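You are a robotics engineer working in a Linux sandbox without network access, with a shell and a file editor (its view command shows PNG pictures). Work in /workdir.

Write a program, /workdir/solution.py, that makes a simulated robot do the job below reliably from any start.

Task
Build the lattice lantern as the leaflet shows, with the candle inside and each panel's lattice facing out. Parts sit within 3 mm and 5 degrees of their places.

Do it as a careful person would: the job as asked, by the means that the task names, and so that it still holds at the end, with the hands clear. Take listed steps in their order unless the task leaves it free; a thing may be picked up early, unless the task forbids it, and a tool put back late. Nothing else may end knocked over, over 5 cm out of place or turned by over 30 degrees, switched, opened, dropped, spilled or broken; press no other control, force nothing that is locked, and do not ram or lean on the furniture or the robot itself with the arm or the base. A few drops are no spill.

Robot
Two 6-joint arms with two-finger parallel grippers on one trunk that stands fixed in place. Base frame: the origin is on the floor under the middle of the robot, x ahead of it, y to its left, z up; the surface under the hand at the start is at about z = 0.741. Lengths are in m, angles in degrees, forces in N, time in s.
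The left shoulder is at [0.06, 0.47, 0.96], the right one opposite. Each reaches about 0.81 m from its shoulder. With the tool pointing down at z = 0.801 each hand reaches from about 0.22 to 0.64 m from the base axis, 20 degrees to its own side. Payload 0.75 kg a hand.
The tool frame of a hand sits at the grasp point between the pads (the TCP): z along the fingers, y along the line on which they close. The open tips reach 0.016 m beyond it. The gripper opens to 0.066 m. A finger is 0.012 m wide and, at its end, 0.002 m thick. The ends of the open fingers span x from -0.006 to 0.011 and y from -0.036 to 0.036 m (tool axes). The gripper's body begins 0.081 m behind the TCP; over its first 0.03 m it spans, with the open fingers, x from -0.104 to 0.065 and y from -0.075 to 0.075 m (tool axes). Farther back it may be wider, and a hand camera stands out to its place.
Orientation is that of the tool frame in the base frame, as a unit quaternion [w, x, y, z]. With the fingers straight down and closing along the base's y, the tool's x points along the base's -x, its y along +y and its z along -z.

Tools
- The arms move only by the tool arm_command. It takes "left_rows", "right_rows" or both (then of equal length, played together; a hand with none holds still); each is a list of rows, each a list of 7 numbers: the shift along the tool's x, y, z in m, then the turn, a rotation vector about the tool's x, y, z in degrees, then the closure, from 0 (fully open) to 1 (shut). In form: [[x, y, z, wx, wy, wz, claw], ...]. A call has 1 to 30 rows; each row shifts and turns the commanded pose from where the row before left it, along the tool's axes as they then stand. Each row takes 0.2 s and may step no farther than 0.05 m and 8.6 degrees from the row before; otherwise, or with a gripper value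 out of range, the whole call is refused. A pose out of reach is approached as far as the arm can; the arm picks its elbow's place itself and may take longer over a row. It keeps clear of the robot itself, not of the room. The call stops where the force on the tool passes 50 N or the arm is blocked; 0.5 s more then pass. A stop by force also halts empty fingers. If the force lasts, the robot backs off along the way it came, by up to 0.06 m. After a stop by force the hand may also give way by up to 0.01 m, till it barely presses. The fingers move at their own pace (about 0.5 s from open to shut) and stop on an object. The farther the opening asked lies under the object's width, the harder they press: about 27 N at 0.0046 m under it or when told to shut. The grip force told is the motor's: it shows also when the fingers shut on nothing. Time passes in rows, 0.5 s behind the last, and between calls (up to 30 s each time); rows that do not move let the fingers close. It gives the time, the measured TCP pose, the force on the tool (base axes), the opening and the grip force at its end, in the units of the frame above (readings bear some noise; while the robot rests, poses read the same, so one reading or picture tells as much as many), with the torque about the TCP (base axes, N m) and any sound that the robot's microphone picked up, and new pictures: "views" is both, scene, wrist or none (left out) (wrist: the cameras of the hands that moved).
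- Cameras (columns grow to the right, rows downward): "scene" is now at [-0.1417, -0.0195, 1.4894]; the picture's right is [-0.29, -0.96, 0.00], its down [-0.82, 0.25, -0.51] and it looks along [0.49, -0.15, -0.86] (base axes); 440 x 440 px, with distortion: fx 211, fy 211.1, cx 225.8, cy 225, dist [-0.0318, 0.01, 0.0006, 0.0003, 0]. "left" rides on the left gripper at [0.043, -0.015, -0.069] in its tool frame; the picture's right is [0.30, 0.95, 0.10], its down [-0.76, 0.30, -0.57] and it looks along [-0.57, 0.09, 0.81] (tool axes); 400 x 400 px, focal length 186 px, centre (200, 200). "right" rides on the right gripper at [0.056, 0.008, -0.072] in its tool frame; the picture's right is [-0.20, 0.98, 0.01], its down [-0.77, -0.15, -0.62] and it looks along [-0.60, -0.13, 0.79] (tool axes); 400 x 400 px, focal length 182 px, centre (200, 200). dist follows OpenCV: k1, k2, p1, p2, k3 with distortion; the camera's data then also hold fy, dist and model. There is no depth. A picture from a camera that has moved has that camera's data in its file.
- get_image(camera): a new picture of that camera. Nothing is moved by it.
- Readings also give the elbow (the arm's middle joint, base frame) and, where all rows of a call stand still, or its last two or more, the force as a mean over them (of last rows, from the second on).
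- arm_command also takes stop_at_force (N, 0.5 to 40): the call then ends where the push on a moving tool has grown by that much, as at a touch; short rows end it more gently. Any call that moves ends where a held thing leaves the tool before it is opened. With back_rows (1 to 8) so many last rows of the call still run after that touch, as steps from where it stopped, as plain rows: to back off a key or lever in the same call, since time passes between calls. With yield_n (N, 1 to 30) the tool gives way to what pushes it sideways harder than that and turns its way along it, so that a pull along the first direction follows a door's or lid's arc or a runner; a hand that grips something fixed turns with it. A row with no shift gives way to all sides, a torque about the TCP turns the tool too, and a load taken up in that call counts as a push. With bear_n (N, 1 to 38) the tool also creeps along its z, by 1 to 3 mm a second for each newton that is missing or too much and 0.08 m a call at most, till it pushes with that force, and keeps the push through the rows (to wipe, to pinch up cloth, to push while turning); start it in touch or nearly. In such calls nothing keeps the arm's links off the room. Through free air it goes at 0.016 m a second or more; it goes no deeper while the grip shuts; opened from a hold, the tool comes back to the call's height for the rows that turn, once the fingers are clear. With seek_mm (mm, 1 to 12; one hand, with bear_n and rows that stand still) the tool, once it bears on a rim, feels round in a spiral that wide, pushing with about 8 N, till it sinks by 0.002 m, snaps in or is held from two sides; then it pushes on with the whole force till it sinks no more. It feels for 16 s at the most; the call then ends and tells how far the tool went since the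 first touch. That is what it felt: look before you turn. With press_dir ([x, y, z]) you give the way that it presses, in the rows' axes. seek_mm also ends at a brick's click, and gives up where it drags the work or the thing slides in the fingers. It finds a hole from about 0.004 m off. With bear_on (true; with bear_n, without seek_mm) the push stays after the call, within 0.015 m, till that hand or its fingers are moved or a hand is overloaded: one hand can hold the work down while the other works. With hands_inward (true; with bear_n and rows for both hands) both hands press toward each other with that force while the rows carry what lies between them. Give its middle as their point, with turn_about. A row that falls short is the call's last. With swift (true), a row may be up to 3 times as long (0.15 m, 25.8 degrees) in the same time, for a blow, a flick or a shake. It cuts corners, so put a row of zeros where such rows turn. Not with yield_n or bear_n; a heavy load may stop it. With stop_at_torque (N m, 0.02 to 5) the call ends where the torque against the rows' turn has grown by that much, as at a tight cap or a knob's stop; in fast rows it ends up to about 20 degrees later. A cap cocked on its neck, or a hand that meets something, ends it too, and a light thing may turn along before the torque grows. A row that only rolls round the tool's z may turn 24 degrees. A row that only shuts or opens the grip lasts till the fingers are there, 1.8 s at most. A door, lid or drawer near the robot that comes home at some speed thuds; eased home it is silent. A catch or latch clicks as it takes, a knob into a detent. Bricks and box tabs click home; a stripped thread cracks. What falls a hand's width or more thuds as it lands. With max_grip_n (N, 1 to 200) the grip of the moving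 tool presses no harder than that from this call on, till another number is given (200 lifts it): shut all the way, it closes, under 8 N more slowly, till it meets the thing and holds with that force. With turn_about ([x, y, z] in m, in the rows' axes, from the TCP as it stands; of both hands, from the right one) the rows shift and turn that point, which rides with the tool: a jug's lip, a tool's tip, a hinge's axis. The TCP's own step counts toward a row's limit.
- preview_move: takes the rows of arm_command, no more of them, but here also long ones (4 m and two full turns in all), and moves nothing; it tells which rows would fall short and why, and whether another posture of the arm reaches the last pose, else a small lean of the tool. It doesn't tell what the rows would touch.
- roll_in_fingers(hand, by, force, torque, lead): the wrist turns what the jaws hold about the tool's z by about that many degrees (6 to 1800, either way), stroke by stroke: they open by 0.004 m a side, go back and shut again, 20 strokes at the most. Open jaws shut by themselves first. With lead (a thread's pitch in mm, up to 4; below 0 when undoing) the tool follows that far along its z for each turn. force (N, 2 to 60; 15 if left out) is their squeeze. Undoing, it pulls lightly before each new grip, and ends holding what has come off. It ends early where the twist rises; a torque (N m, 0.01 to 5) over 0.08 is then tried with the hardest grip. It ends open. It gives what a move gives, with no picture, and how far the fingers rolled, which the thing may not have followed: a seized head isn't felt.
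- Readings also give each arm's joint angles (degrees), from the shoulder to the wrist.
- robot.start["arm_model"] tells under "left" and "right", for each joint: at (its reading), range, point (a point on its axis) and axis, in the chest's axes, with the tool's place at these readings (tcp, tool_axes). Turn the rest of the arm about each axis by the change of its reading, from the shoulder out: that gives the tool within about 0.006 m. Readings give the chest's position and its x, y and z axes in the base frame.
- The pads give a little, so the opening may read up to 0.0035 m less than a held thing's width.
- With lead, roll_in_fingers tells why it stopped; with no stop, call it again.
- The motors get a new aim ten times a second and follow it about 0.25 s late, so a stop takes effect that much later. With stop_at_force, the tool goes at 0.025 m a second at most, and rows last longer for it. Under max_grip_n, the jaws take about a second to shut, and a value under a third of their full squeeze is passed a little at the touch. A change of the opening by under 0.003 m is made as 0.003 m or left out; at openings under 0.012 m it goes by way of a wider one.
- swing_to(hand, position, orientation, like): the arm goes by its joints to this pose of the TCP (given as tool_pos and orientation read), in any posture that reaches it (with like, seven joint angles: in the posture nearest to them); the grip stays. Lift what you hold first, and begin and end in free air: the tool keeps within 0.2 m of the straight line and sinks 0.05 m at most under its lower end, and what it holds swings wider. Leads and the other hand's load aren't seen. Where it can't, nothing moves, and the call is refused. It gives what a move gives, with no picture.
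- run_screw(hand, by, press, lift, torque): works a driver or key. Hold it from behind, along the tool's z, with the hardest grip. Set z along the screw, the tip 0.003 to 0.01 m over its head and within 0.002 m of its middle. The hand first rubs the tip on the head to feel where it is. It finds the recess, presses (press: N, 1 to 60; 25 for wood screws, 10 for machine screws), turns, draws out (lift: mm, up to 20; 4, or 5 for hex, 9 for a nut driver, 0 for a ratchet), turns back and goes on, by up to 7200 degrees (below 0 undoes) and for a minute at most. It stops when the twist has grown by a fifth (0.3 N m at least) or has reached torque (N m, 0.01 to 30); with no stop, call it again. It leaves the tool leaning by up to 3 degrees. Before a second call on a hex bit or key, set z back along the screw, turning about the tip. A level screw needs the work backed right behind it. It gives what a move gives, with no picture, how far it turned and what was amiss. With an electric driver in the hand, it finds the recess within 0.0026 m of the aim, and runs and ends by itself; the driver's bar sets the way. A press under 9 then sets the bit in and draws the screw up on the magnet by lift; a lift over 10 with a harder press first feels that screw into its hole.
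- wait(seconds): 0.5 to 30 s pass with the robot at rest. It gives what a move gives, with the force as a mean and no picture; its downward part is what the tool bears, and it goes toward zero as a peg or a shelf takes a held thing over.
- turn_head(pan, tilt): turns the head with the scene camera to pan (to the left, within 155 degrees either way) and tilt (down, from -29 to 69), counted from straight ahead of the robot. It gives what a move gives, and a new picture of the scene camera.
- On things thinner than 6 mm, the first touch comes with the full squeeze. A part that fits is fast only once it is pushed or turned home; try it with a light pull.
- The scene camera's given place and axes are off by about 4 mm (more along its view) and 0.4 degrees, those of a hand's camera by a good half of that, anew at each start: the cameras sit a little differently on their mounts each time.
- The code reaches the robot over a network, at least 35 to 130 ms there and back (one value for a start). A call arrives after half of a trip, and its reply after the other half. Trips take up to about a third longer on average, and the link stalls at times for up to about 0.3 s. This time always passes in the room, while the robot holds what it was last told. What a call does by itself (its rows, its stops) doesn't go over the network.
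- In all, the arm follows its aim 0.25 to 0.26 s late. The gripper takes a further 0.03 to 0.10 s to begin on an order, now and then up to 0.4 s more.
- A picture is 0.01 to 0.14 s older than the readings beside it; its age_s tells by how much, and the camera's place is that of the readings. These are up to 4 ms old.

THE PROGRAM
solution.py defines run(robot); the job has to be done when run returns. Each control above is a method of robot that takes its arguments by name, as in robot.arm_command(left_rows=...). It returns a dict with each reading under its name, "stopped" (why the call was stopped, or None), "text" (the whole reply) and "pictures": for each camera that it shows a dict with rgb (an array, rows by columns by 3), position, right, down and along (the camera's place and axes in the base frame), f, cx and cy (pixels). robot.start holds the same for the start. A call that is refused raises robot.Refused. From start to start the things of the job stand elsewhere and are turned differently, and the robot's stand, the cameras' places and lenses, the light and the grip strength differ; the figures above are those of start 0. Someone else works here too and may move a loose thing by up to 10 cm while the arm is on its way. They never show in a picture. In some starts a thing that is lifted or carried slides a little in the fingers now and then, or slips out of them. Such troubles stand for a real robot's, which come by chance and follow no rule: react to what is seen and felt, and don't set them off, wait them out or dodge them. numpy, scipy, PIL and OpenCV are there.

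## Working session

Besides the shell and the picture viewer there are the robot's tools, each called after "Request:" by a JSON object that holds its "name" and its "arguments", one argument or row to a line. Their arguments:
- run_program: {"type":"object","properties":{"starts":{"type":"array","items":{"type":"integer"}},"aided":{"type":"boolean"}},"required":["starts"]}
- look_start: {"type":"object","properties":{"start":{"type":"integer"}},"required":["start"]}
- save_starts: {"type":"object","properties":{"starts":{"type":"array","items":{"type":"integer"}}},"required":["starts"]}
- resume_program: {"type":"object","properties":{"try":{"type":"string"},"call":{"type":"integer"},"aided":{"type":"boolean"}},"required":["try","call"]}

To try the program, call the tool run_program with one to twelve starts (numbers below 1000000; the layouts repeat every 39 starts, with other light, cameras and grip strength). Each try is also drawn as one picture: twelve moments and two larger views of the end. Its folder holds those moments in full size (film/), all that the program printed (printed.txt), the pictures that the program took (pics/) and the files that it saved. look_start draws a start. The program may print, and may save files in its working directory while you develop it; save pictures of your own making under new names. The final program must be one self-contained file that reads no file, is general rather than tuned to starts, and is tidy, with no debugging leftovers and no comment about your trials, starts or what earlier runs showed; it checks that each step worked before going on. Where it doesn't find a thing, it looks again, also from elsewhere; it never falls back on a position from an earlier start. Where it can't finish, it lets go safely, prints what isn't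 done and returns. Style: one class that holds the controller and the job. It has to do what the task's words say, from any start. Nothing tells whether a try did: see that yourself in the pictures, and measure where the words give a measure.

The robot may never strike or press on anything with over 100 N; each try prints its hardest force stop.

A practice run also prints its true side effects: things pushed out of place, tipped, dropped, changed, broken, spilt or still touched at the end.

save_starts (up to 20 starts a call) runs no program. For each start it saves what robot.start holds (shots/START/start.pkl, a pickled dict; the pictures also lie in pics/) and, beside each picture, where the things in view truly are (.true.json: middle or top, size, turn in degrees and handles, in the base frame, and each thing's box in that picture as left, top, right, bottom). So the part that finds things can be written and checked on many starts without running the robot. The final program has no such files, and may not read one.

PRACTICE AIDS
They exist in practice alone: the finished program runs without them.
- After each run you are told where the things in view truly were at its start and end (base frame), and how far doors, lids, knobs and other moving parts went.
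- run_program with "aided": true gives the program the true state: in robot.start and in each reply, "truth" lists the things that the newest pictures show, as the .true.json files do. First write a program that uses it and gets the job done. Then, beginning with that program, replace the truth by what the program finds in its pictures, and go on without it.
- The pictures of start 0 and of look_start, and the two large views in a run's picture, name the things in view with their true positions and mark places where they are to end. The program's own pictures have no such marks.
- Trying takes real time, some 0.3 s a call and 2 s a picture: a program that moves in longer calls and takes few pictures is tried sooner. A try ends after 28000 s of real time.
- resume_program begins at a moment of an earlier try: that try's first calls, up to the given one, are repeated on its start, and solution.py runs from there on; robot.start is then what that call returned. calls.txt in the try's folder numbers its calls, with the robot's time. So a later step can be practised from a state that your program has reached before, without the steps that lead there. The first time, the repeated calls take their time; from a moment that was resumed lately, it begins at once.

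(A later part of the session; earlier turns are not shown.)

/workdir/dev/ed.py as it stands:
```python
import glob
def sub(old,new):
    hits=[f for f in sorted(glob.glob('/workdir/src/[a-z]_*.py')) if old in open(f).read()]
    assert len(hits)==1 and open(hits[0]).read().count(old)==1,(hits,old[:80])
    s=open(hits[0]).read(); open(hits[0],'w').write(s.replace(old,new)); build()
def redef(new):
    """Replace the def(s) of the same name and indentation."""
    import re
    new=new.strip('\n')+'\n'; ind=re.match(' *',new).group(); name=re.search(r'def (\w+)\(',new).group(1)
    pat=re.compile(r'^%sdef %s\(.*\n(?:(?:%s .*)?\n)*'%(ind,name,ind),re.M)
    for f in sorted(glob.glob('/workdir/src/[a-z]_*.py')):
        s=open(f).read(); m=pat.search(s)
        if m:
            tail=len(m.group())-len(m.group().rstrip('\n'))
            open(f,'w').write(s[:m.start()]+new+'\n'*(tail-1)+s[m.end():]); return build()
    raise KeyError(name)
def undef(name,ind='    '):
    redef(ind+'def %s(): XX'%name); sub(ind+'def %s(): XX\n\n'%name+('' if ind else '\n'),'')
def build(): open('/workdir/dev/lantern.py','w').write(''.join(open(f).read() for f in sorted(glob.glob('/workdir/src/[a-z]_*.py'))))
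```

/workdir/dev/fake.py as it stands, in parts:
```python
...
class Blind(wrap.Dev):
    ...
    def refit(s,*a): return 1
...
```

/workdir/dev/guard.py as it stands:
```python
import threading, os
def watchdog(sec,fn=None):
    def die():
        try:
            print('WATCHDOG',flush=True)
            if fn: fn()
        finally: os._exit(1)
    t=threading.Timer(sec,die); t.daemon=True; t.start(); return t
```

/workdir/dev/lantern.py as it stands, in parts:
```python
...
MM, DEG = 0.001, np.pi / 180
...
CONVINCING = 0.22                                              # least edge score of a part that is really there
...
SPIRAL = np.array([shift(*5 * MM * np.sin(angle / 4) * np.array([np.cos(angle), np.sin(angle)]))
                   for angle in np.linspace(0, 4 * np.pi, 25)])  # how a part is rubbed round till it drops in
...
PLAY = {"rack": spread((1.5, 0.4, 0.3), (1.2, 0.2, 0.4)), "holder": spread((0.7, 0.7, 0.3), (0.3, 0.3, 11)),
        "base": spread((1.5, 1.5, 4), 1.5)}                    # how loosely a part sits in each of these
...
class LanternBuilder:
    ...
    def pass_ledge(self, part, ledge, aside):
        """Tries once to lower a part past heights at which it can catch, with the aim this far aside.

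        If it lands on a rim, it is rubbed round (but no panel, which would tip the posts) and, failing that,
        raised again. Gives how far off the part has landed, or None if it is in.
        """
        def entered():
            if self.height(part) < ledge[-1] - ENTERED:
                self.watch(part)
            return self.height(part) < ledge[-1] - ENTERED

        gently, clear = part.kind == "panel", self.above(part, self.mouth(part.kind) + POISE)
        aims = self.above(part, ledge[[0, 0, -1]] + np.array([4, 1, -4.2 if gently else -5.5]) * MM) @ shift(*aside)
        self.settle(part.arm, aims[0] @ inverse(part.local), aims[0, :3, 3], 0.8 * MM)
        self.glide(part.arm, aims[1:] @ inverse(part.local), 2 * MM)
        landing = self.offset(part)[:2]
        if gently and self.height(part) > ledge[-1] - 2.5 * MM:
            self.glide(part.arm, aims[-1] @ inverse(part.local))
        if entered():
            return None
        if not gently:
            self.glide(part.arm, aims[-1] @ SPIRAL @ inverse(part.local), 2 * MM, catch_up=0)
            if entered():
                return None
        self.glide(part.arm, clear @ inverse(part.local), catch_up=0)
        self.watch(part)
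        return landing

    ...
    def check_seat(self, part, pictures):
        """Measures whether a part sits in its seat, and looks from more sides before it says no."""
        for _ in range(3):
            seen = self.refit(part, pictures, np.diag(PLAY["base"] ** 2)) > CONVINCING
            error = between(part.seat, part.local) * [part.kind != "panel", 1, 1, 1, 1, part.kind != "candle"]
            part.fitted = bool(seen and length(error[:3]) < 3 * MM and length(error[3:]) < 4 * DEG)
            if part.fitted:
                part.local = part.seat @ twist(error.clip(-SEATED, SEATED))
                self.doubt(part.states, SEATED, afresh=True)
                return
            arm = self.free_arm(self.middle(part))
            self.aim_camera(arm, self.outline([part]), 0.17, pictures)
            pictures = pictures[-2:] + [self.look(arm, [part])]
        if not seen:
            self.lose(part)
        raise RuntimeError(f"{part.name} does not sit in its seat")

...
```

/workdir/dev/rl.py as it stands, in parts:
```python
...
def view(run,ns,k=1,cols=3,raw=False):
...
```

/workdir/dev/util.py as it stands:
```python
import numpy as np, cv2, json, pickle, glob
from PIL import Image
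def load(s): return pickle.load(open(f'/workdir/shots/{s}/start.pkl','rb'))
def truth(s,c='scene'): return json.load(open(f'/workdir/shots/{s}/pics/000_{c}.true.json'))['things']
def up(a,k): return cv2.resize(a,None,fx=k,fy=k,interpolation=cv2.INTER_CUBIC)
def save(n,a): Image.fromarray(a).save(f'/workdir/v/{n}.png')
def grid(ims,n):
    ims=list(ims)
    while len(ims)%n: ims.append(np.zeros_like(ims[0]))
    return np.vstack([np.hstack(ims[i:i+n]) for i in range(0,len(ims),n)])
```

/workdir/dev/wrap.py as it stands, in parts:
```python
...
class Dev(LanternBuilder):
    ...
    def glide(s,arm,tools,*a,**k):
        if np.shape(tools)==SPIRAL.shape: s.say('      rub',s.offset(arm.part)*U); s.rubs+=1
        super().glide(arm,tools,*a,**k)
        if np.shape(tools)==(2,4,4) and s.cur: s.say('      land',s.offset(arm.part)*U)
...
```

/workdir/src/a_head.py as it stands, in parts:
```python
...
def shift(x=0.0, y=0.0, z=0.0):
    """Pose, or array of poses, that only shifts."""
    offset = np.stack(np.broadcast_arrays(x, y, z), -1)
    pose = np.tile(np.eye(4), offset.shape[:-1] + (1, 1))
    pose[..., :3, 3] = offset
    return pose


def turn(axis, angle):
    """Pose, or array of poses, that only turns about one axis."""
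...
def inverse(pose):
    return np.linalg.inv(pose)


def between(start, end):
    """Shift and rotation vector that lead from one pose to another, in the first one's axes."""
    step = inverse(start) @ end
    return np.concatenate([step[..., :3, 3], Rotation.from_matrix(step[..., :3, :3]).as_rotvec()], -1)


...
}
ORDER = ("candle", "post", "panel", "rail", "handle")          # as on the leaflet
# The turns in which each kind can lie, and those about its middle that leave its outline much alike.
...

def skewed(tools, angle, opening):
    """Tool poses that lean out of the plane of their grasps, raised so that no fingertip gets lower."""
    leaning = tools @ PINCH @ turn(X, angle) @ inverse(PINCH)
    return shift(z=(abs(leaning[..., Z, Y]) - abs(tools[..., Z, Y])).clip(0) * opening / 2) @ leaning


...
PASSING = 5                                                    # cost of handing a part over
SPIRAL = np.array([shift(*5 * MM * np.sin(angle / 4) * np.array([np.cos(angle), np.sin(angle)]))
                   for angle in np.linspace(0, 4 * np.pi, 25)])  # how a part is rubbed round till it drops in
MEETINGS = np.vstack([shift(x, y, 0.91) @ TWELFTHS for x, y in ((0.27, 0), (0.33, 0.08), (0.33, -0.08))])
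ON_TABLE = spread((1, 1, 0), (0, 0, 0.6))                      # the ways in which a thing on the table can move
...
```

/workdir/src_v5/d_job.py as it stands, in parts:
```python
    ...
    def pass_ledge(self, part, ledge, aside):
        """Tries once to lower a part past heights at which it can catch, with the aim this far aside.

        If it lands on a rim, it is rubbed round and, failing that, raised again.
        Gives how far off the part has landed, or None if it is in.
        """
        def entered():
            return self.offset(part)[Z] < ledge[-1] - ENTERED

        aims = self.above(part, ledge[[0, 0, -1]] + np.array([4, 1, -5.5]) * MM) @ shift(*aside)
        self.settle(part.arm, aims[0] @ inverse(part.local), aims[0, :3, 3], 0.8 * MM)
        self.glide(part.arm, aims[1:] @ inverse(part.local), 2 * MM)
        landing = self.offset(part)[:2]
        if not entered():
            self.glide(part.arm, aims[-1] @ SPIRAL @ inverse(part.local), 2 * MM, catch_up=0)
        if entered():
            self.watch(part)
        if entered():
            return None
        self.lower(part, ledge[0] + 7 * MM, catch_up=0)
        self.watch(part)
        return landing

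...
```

```bash
cd /workdir/dev; cat > e20.py <<'E'
from ed import *
sub('''SPIRAL = np.array([shift(*5 * MM * np.sin(angle / 4) * np.array([np.cos(angle), np.sin(angle)]))
                   for angle in np.linspace(0, 4 * np.pi, 25)])  # how a part is rubbed round till it drops in
''','')
sub('''ORDER = ("candle",''','''# The spirals in which each kind is rubbed on a rim till it drops in. A rubbed panel would tip the posts.
RUBS = {"candle": [(5, 5, 0)], "post": [(5, 5, 0)], "panel": [], "rail": [(5, 5, 0)],
        "handle": [(3, 10, 2), (9, 3, 0), (3, 11, 2)]}
ORDER = ("candle",''')
sub('''def skewed(tools,''','''def spiral(along, across, wiggle):
    """Poses that wind out to so many millimetres along x and y and back in, wiggling by so many degrees."""
    phase = np.linspace(0, np.pi, 25)
    x, y, yaws = np.sin(phase) * [np.cos(4 * phase), np.sin(4 * phase), np.sin(9 * phase)]
    return shift(along * x * MM, across * y * MM) @ turn(Z, wiggle * yaws * DEG)


def skewed(tools,''')
sub('''        If it lands on a rim, it is rubbed round (but no panel, which would tip the posts) and, failing that,
        raised again. Gives how far off the part has landed, or None if it is in.
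''','''        If it lands on a rim, it is rubbed round and, failing that, raised again.
        Gives how far off the part has landed, or None if it is in.
''')
sub('''        if not gently:
            self.glide(part.arm, aims[-1] @ SPIRAL @ inverse(part.local), 2 * MM, catch_up=0)
''','''        for size in RUBS[part.kind]:
            self.glide(part.arm, aims[-1] @ spiral(*size) @ inverse(part.local), 2 * MM, catch_up=0)
''')
E
python e20.py; sed -i 's/SPIRAL.shape/(25,4,4)/' wrap.py; cd ../runs; awk '$1>=360 && $1<=460' 032_start62/log.txt | cut -c1-130 | sed 's/confirm base 1//'; echo; awk '$1>=385 && $1<=480' 032_start87/log.txt | cut -c1-130 | sed 's/confirm base 1//'
```

```text
368   closed w=5.0 [-0.9 -0.2  1.8  0.2 -0.2 -0.3]
369  insert panel 3 right [-52.6   0.   22.3]
373   refit panel 3 0.48 [ 0.6  0.1  0.1  0.1 -0.5 -0.5]
373     0.45 [330.7 -64.3] 174.2 now [  2.    2.1 133.1  -0.2  -0.8  -1. ]
374       low  129.4 [ -0.7  -0.7 128.1  -0.3  -0.2   0. ]
376   refit panel 3 0.50 [-1.1  0.2  0.2  0.   0.5 -0. ]
376     0.43 [330.7 -64.3] 174.2 now [ -1.3  -0.6 128.4  -0.3  -0.1   0.1]
379       land [ -0.6   1.1 117.3   0.2   0.   -0.2]
381   refit panel 3 0.49 [-2.8 -1.3  1.1 -0.9  1.7  0.1]
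381     0.46 [330.7 -64.2] 174.2 now [ -2.6   0.  118.8  -0.6   1.5   0. ]
381       peck 121 drift [-0. -0.] IN
384       land [  0.2   0.1 108.2   0.1   0.   -0.1]
386   refit panel 3 0.51 [-0.5 -0.1  0.3 -0.1  0.2 -0. ]
386     0.45 [330.8 -64.2] 174.2 now [ -0.    0.1 108.5   0.1  -0.   -0. ]
386       peck 110 drift [-0. -0.] IN
387       low  88.5 [-0.3  0.7 90.7  0.2  0.  -0.2]
388       low  70.8 [ 0.  -0.5 70.6  0.1 -0.   0.3]
389       low  50.7 [-0.2 -0.1 50.6  0.1 -0.   0.2]
390       low  30.6 [-1.  -0.2 30.7 -0.1 -0.  -0.2]
391       low  10.8 [-0.6 -0.4 10.9 -0.   0.2 -0.4]
392       low  -1.5 [-1.1  1.3  2.6 -0.   0.5  0.2]
393       low  -3.5 [-1.6  3.7  2.5  0.5  0.6  0. ]
394       low  -5.5 [-1.5  3.   1.9  0.5  0.6 -0.2]
394   PECKS panel 2 0
398  check panel 3
398   refit panel 3 0.46 [ 0.3 -3.5  0.1 -2.2 -0.4  0.7]
403   refit panel 3 0.48 [-0.5 -0.1  0.1  0.   0.3 -0.4]
406   refit panel 3 0.48 [-0.6  0.2 -0.   0.1  0.3  0.2]
408 PRINT Trouble: panel 3 does not sit in its seat
408 === step panel cpu=48 s=1.0116 z=0.7456
413   refit base 1 0.45 [-0.1  0.   0.   0.   0.   0. ]
413  pick panel 3 right tilt 12 [  0.    0.  102.2] skew 0
416     0.44 [330.8 -64.1] 174.3
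425   closed w=5.0 [-0.4 -0.3 -0.2  0.1 -0.1 -0.2]
426  insert panel 3 right [ 0.  52.6 22.3]
431   refit panel 3 0.55 [-0.6  0.2  1.3 -0.1  0.6 -0.7]
431     0.44 [330.6 -64.3] 174.2 now [  0.6  -0.7 145.5  -0.1   0.2  -0.2]
432       low  129.4 [  1.9  -1.1 132.1  -0.3   0.1   0.1]
434   refit panel 3 0.52 [-0.4 -0.3  0.5 -0.2  0.1 -0.1]
434     0.41 [330.6 -64.2] 174.2 now [  1.7  -1.1 132.2  -0.3   0.1   0.1]
442       land [  1.4  -0.2 116.9   0.1  -0.4  -0.2]
444   refit panel 3 0.52 [ 0.6  0.6 -1.1  0.5 -0.4 -0.2]
444     0.42 [330.5 -64.2] 174.1 now [  1.7   0.1 116.4   0.2  -0.5   0. ]
444       peck 121 drift [-0. -0.] IN
449       land [ -0.8   0.7 106.5   0.3   0.1   0.2]
451   refit panel 3 0.52 [ 0.4 -0.   0.7  0.  -0.3 -0.3]
451     0.44 [330.5 -64.2] 174.2 now [ -0.5   0.6 106.9   0.3  -0.    0. ]
451       peck 110 drift [-0. -0.] IN
452       low  86.9 [-0.5  0.3 88.   0.3  0.  -0.2]
453       low  68.0 [ 0.8 -0.1 68.3  0.2 -0.2  0.4]
454       low  48.4 [-0.5 -0.7 47.4  0.   0.1 -0.2]
455       low  27.5 [ 0.2 -0.6 27.8 -0.2  0.1  0.4]
456       low  7.9 [-0.6  1.1  7.7  0.2  0.1 -0. ]
457       low  -1.5 [-0.6 -1.2  1.  -0.1  0.1  0.1]
457   PECKS panel 2 0

386   closed w=4.9 [-1.7 -2.2 -2.4  0.5  0.1 -0.2]
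387  insert panel 1 right [ -0.  -51.4  21.7]
393   refit panel 1 0.53 [ 1.4 -0.7  0.1 -0.2 -0.4  0.7]
393     0.45 [371.4   9.5] 93.4 now [  3.1  -0.5 140.1   0.1  -0.2   0.7]
394       low  126.6 [ -0.3   1.3 130.2   0.3   0.1   0.3]
396   refit panel 1 0.52 [-0.8 -0.2  0.3  0.1  0.3  0.2]
396     0.45 [371.5   9.4] 93.4 now [ -1.    1.4 130.5  -0.    0.3   0.5]
399       land [  0.3   1.6 117.5   0.   -0.    0.2]
402   refit panel 1 0.47 [ 0.2  0.  -0.5  0.5 -0.3  0. ]
402     0.45 [371.5   9.4] 93.4 now [ -1.3  -0.5 114.    0.5  -0.3   0.2]
402       peck 121 drift [-0. -0.] IN
406       land [ -0.4   0.9 105.4   0.5  -0.1  -0.3]
408   refit panel 1 0.46 [-0.2 -0.2  0.   0.   0.1  0.2]
408     0.45 [371.5   9.3] 93.4 now [ -0.5   1.3 105.3   0.6   0.    0. ]
408       peck 110 drift [-0. -0.] IN
409       low  85.3 [-0.1  0.2 87.2  0.3 -0.2  0.2]
410       low  67.4 [ 0.5  1.3 69.2  0.   0.  -0.3]
411       low  49.2 [-0.7  0.9 48.4  0.1  0.3 -0. ]
412       low  28.7 [ 0.5  0.3 25.6 -0.1 -0.1  0.1]
413       low  5.6 [-0.5  0.9  8.4  0.  -0.1 -0.3]
414       low  -1.5 [-1.6  0.7  0.9  0.2  0.6 -0.1]
414   PECKS panel 2 0
418  check panel 1
418   refit panel 1 0.51 [-1.8  4.   0.2  2.1  0.4 -0.8]
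422   refit panel 1 0.52 [-0.1  0.5 -0.1  0.3 -0.1  0. ]
425   refit panel 1 0.52 [-0.5  0.6  0.4  0.3  0.1 -0.3]
428 PRINT Trouble: panel 1 does not sit in its seat
428 === step panel cpu=52 s=0.9884 z=0.7406
432   refit base 1 0.46 [ 0.   0.1  0.   0.   0.  -0. ]
432  pick panel 1 left tilt 24 [  0.    0.  100.9] skew 0
436     0.50 [371.7   9.3] 93.4
443   closed w=4.9 [ 2.3  0.3  1.1  0.3  0.3 -0.4]
444  insert panel 1 left [ -0.  -51.4  21.7]
450   refit panel 1 0.56 [ 4.7 -0.1  1.  -0.  -1.6 -0.5]
450     0.46 [373.1   9.4] 92.9 now [  3.1   0.5 139.6   0.4  -1.2  -0.7]
451       low  126.6 [  0.7  -0.5 127.6  -0.1  -0.3  -0.2]
453   refit panel 1 0.55 [-0.6  0.3 -0.5  0.2  0.1 -0.2]
453     0.45 [373.2   9.5] 92.9 now [  0.5  -0.2 127.3   0.1  -0.3  -0.2]
460       land [  0.2   0.1 117.5   0.2   0.   -0.2]
463   refit panel 1 0.52 [ 0.1  0.2 -0.2  0.  -0.1  0. ]
463     0.46 [373.2   9.6] 92.9 now [ -0.4   1.  115.9  -0.   -0.1   0.3]
463       peck 121 drift [-0. -0.] IN
467       land [ -0.8  -1.  105.2  -0.1   0.2  -0. ]
469   refit panel 1 0.52 [ 0.   0.2 -0.   0.1 -0.  -0.1]
469     0.45 [373.    9.6] 93.0 now [ -0.6  -0.7 105.1  -0.1   0.2  -0.1]
469       peck 110 drift [-0. -0.] IN
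470       low  85.3 [-0.1  0.  87.8  0.2 -0.   0.1]
471       low  67.8 [ 1.   0.4 69.8  0.2 -0.1  0.1]
472       low  49.9 [-0.6  0.5 50.6  0.1 -0.   0.1]
473       low  30.6 [-0.3  0.3 30.9 -0.  -0.  -0. ]
474       low  10.9 [ 0.4  0.9 11.  -0.1  0.   0.2]
475       low  -1.5 [ 0.3  0.9  0.  -0.  -0.1  0.1]
475   PECKS panel 2 0
479  check panel 1
479   refit panel 1 0.51 [-0.9  0.1  0.6 -0.1  0.6  0.6]
479  placed panel 1
479 === step panel cpu=56 s=0.9884 z=0.7405
```

```bash
cd /workdir/dev; python - <<'E'
from rl import *
view('032_start87',[417,418,422,425],1.6,2)
import shutil; shutil.copy('../v/a.png','../v/b.png')
view('032_start62',[397,398,403,406],1.6,2)
E
```

```text
(no output)
```

View /workdir/v/b.png

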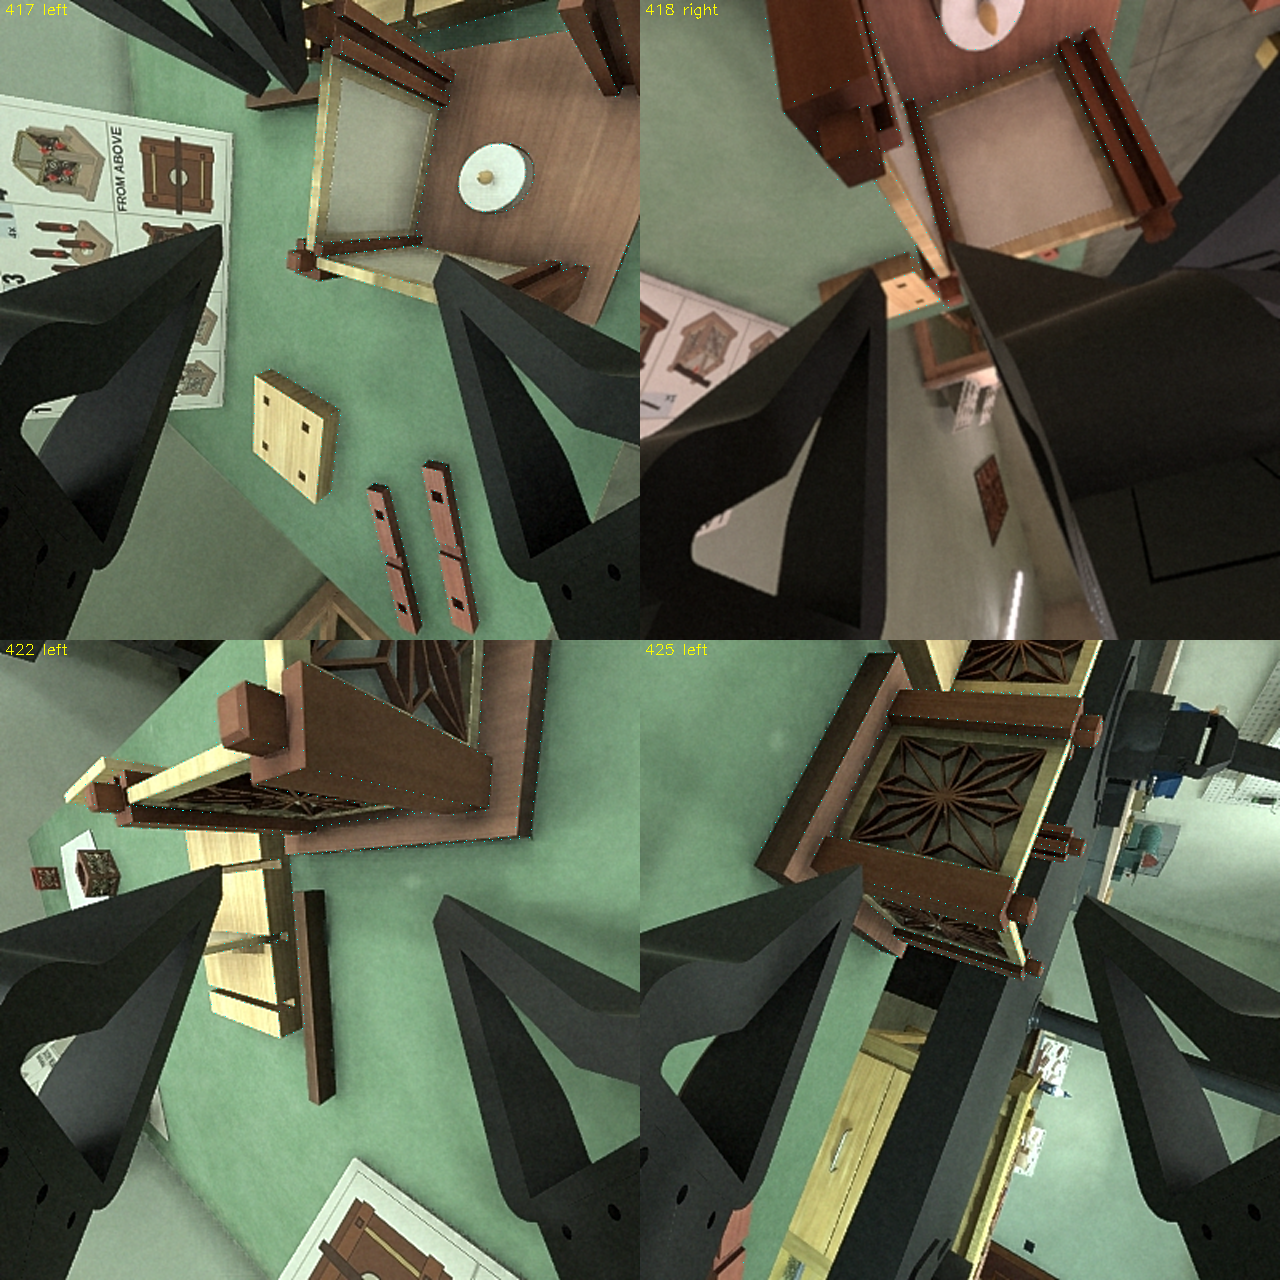

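View /workdir/v/a.png

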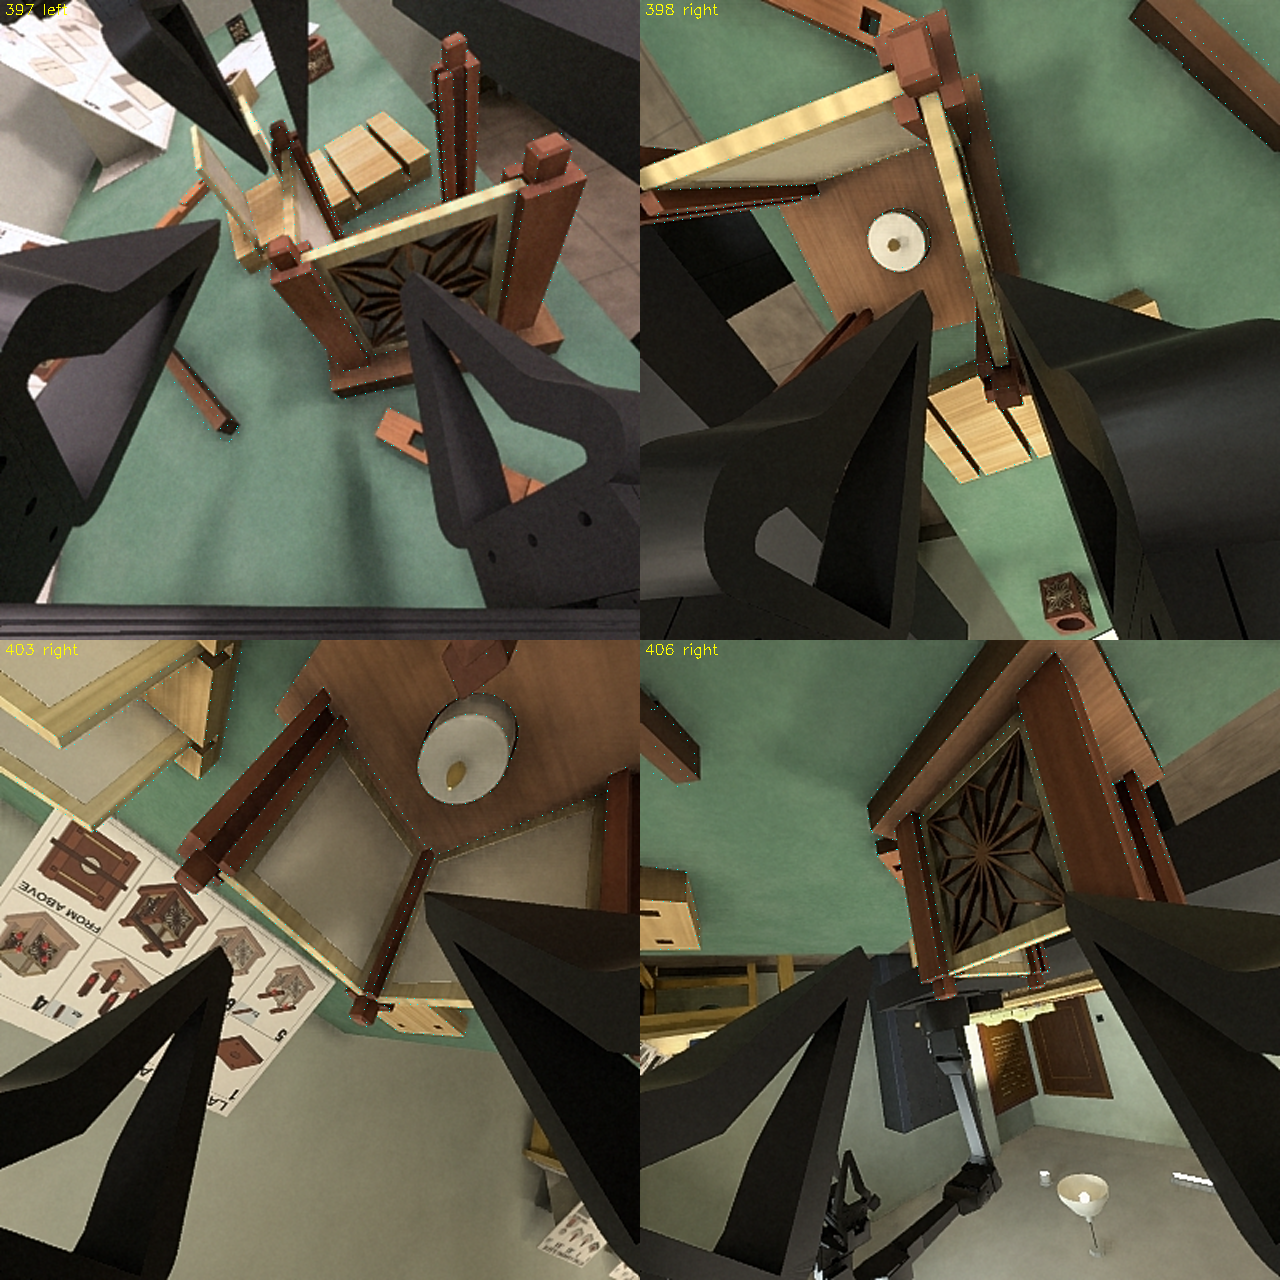

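```bash
cd /workdir/dev; cat > e21.py <<'E'
from ed import *
sub('''        """Measures whether a part sits in its seat, and looks from more sides before it says no."""
        for _ in range(3):
            seen = self.refit(part, pictures, np.diag(PLAY["base"] ** 2)) > CONVINCING
            error = between(part.seat, part.local) * [part.kind != "panel", 1, 1, 1, 1, part.kind != "candle"]
''','''        """Measures whether a part sits in its seat, and looks from more sides before it says no.

        The candle's turn is free, and a panel's sides and foot hardly show between the posts.
        """
        weights = {"candle": (1, 1, 1, 1, 1, 0), "panel": (0, 0.5, 1, 1, 1, 1)}.get(part.kind, 1)
        for _ in range(3):
            guesses = [shift(), inverse(part.local) @ part.seat]
            seen = self.refit(part, pictures, np.diag(PLAY["base"] ** 2), guesses) > CONVINCING
            error = between(part.seat, part.local) * weights
''')
E
python e21.py; timeout 280 python fake.py 7; cp sol_dev.py ../solution.py; cat ../solution.py
```

```text
300 27.345758211
import sys; sys.path.insert(0,'/workdir/dev')
import wrap
def run(robot): wrap.run(robot,limit=6000)
```

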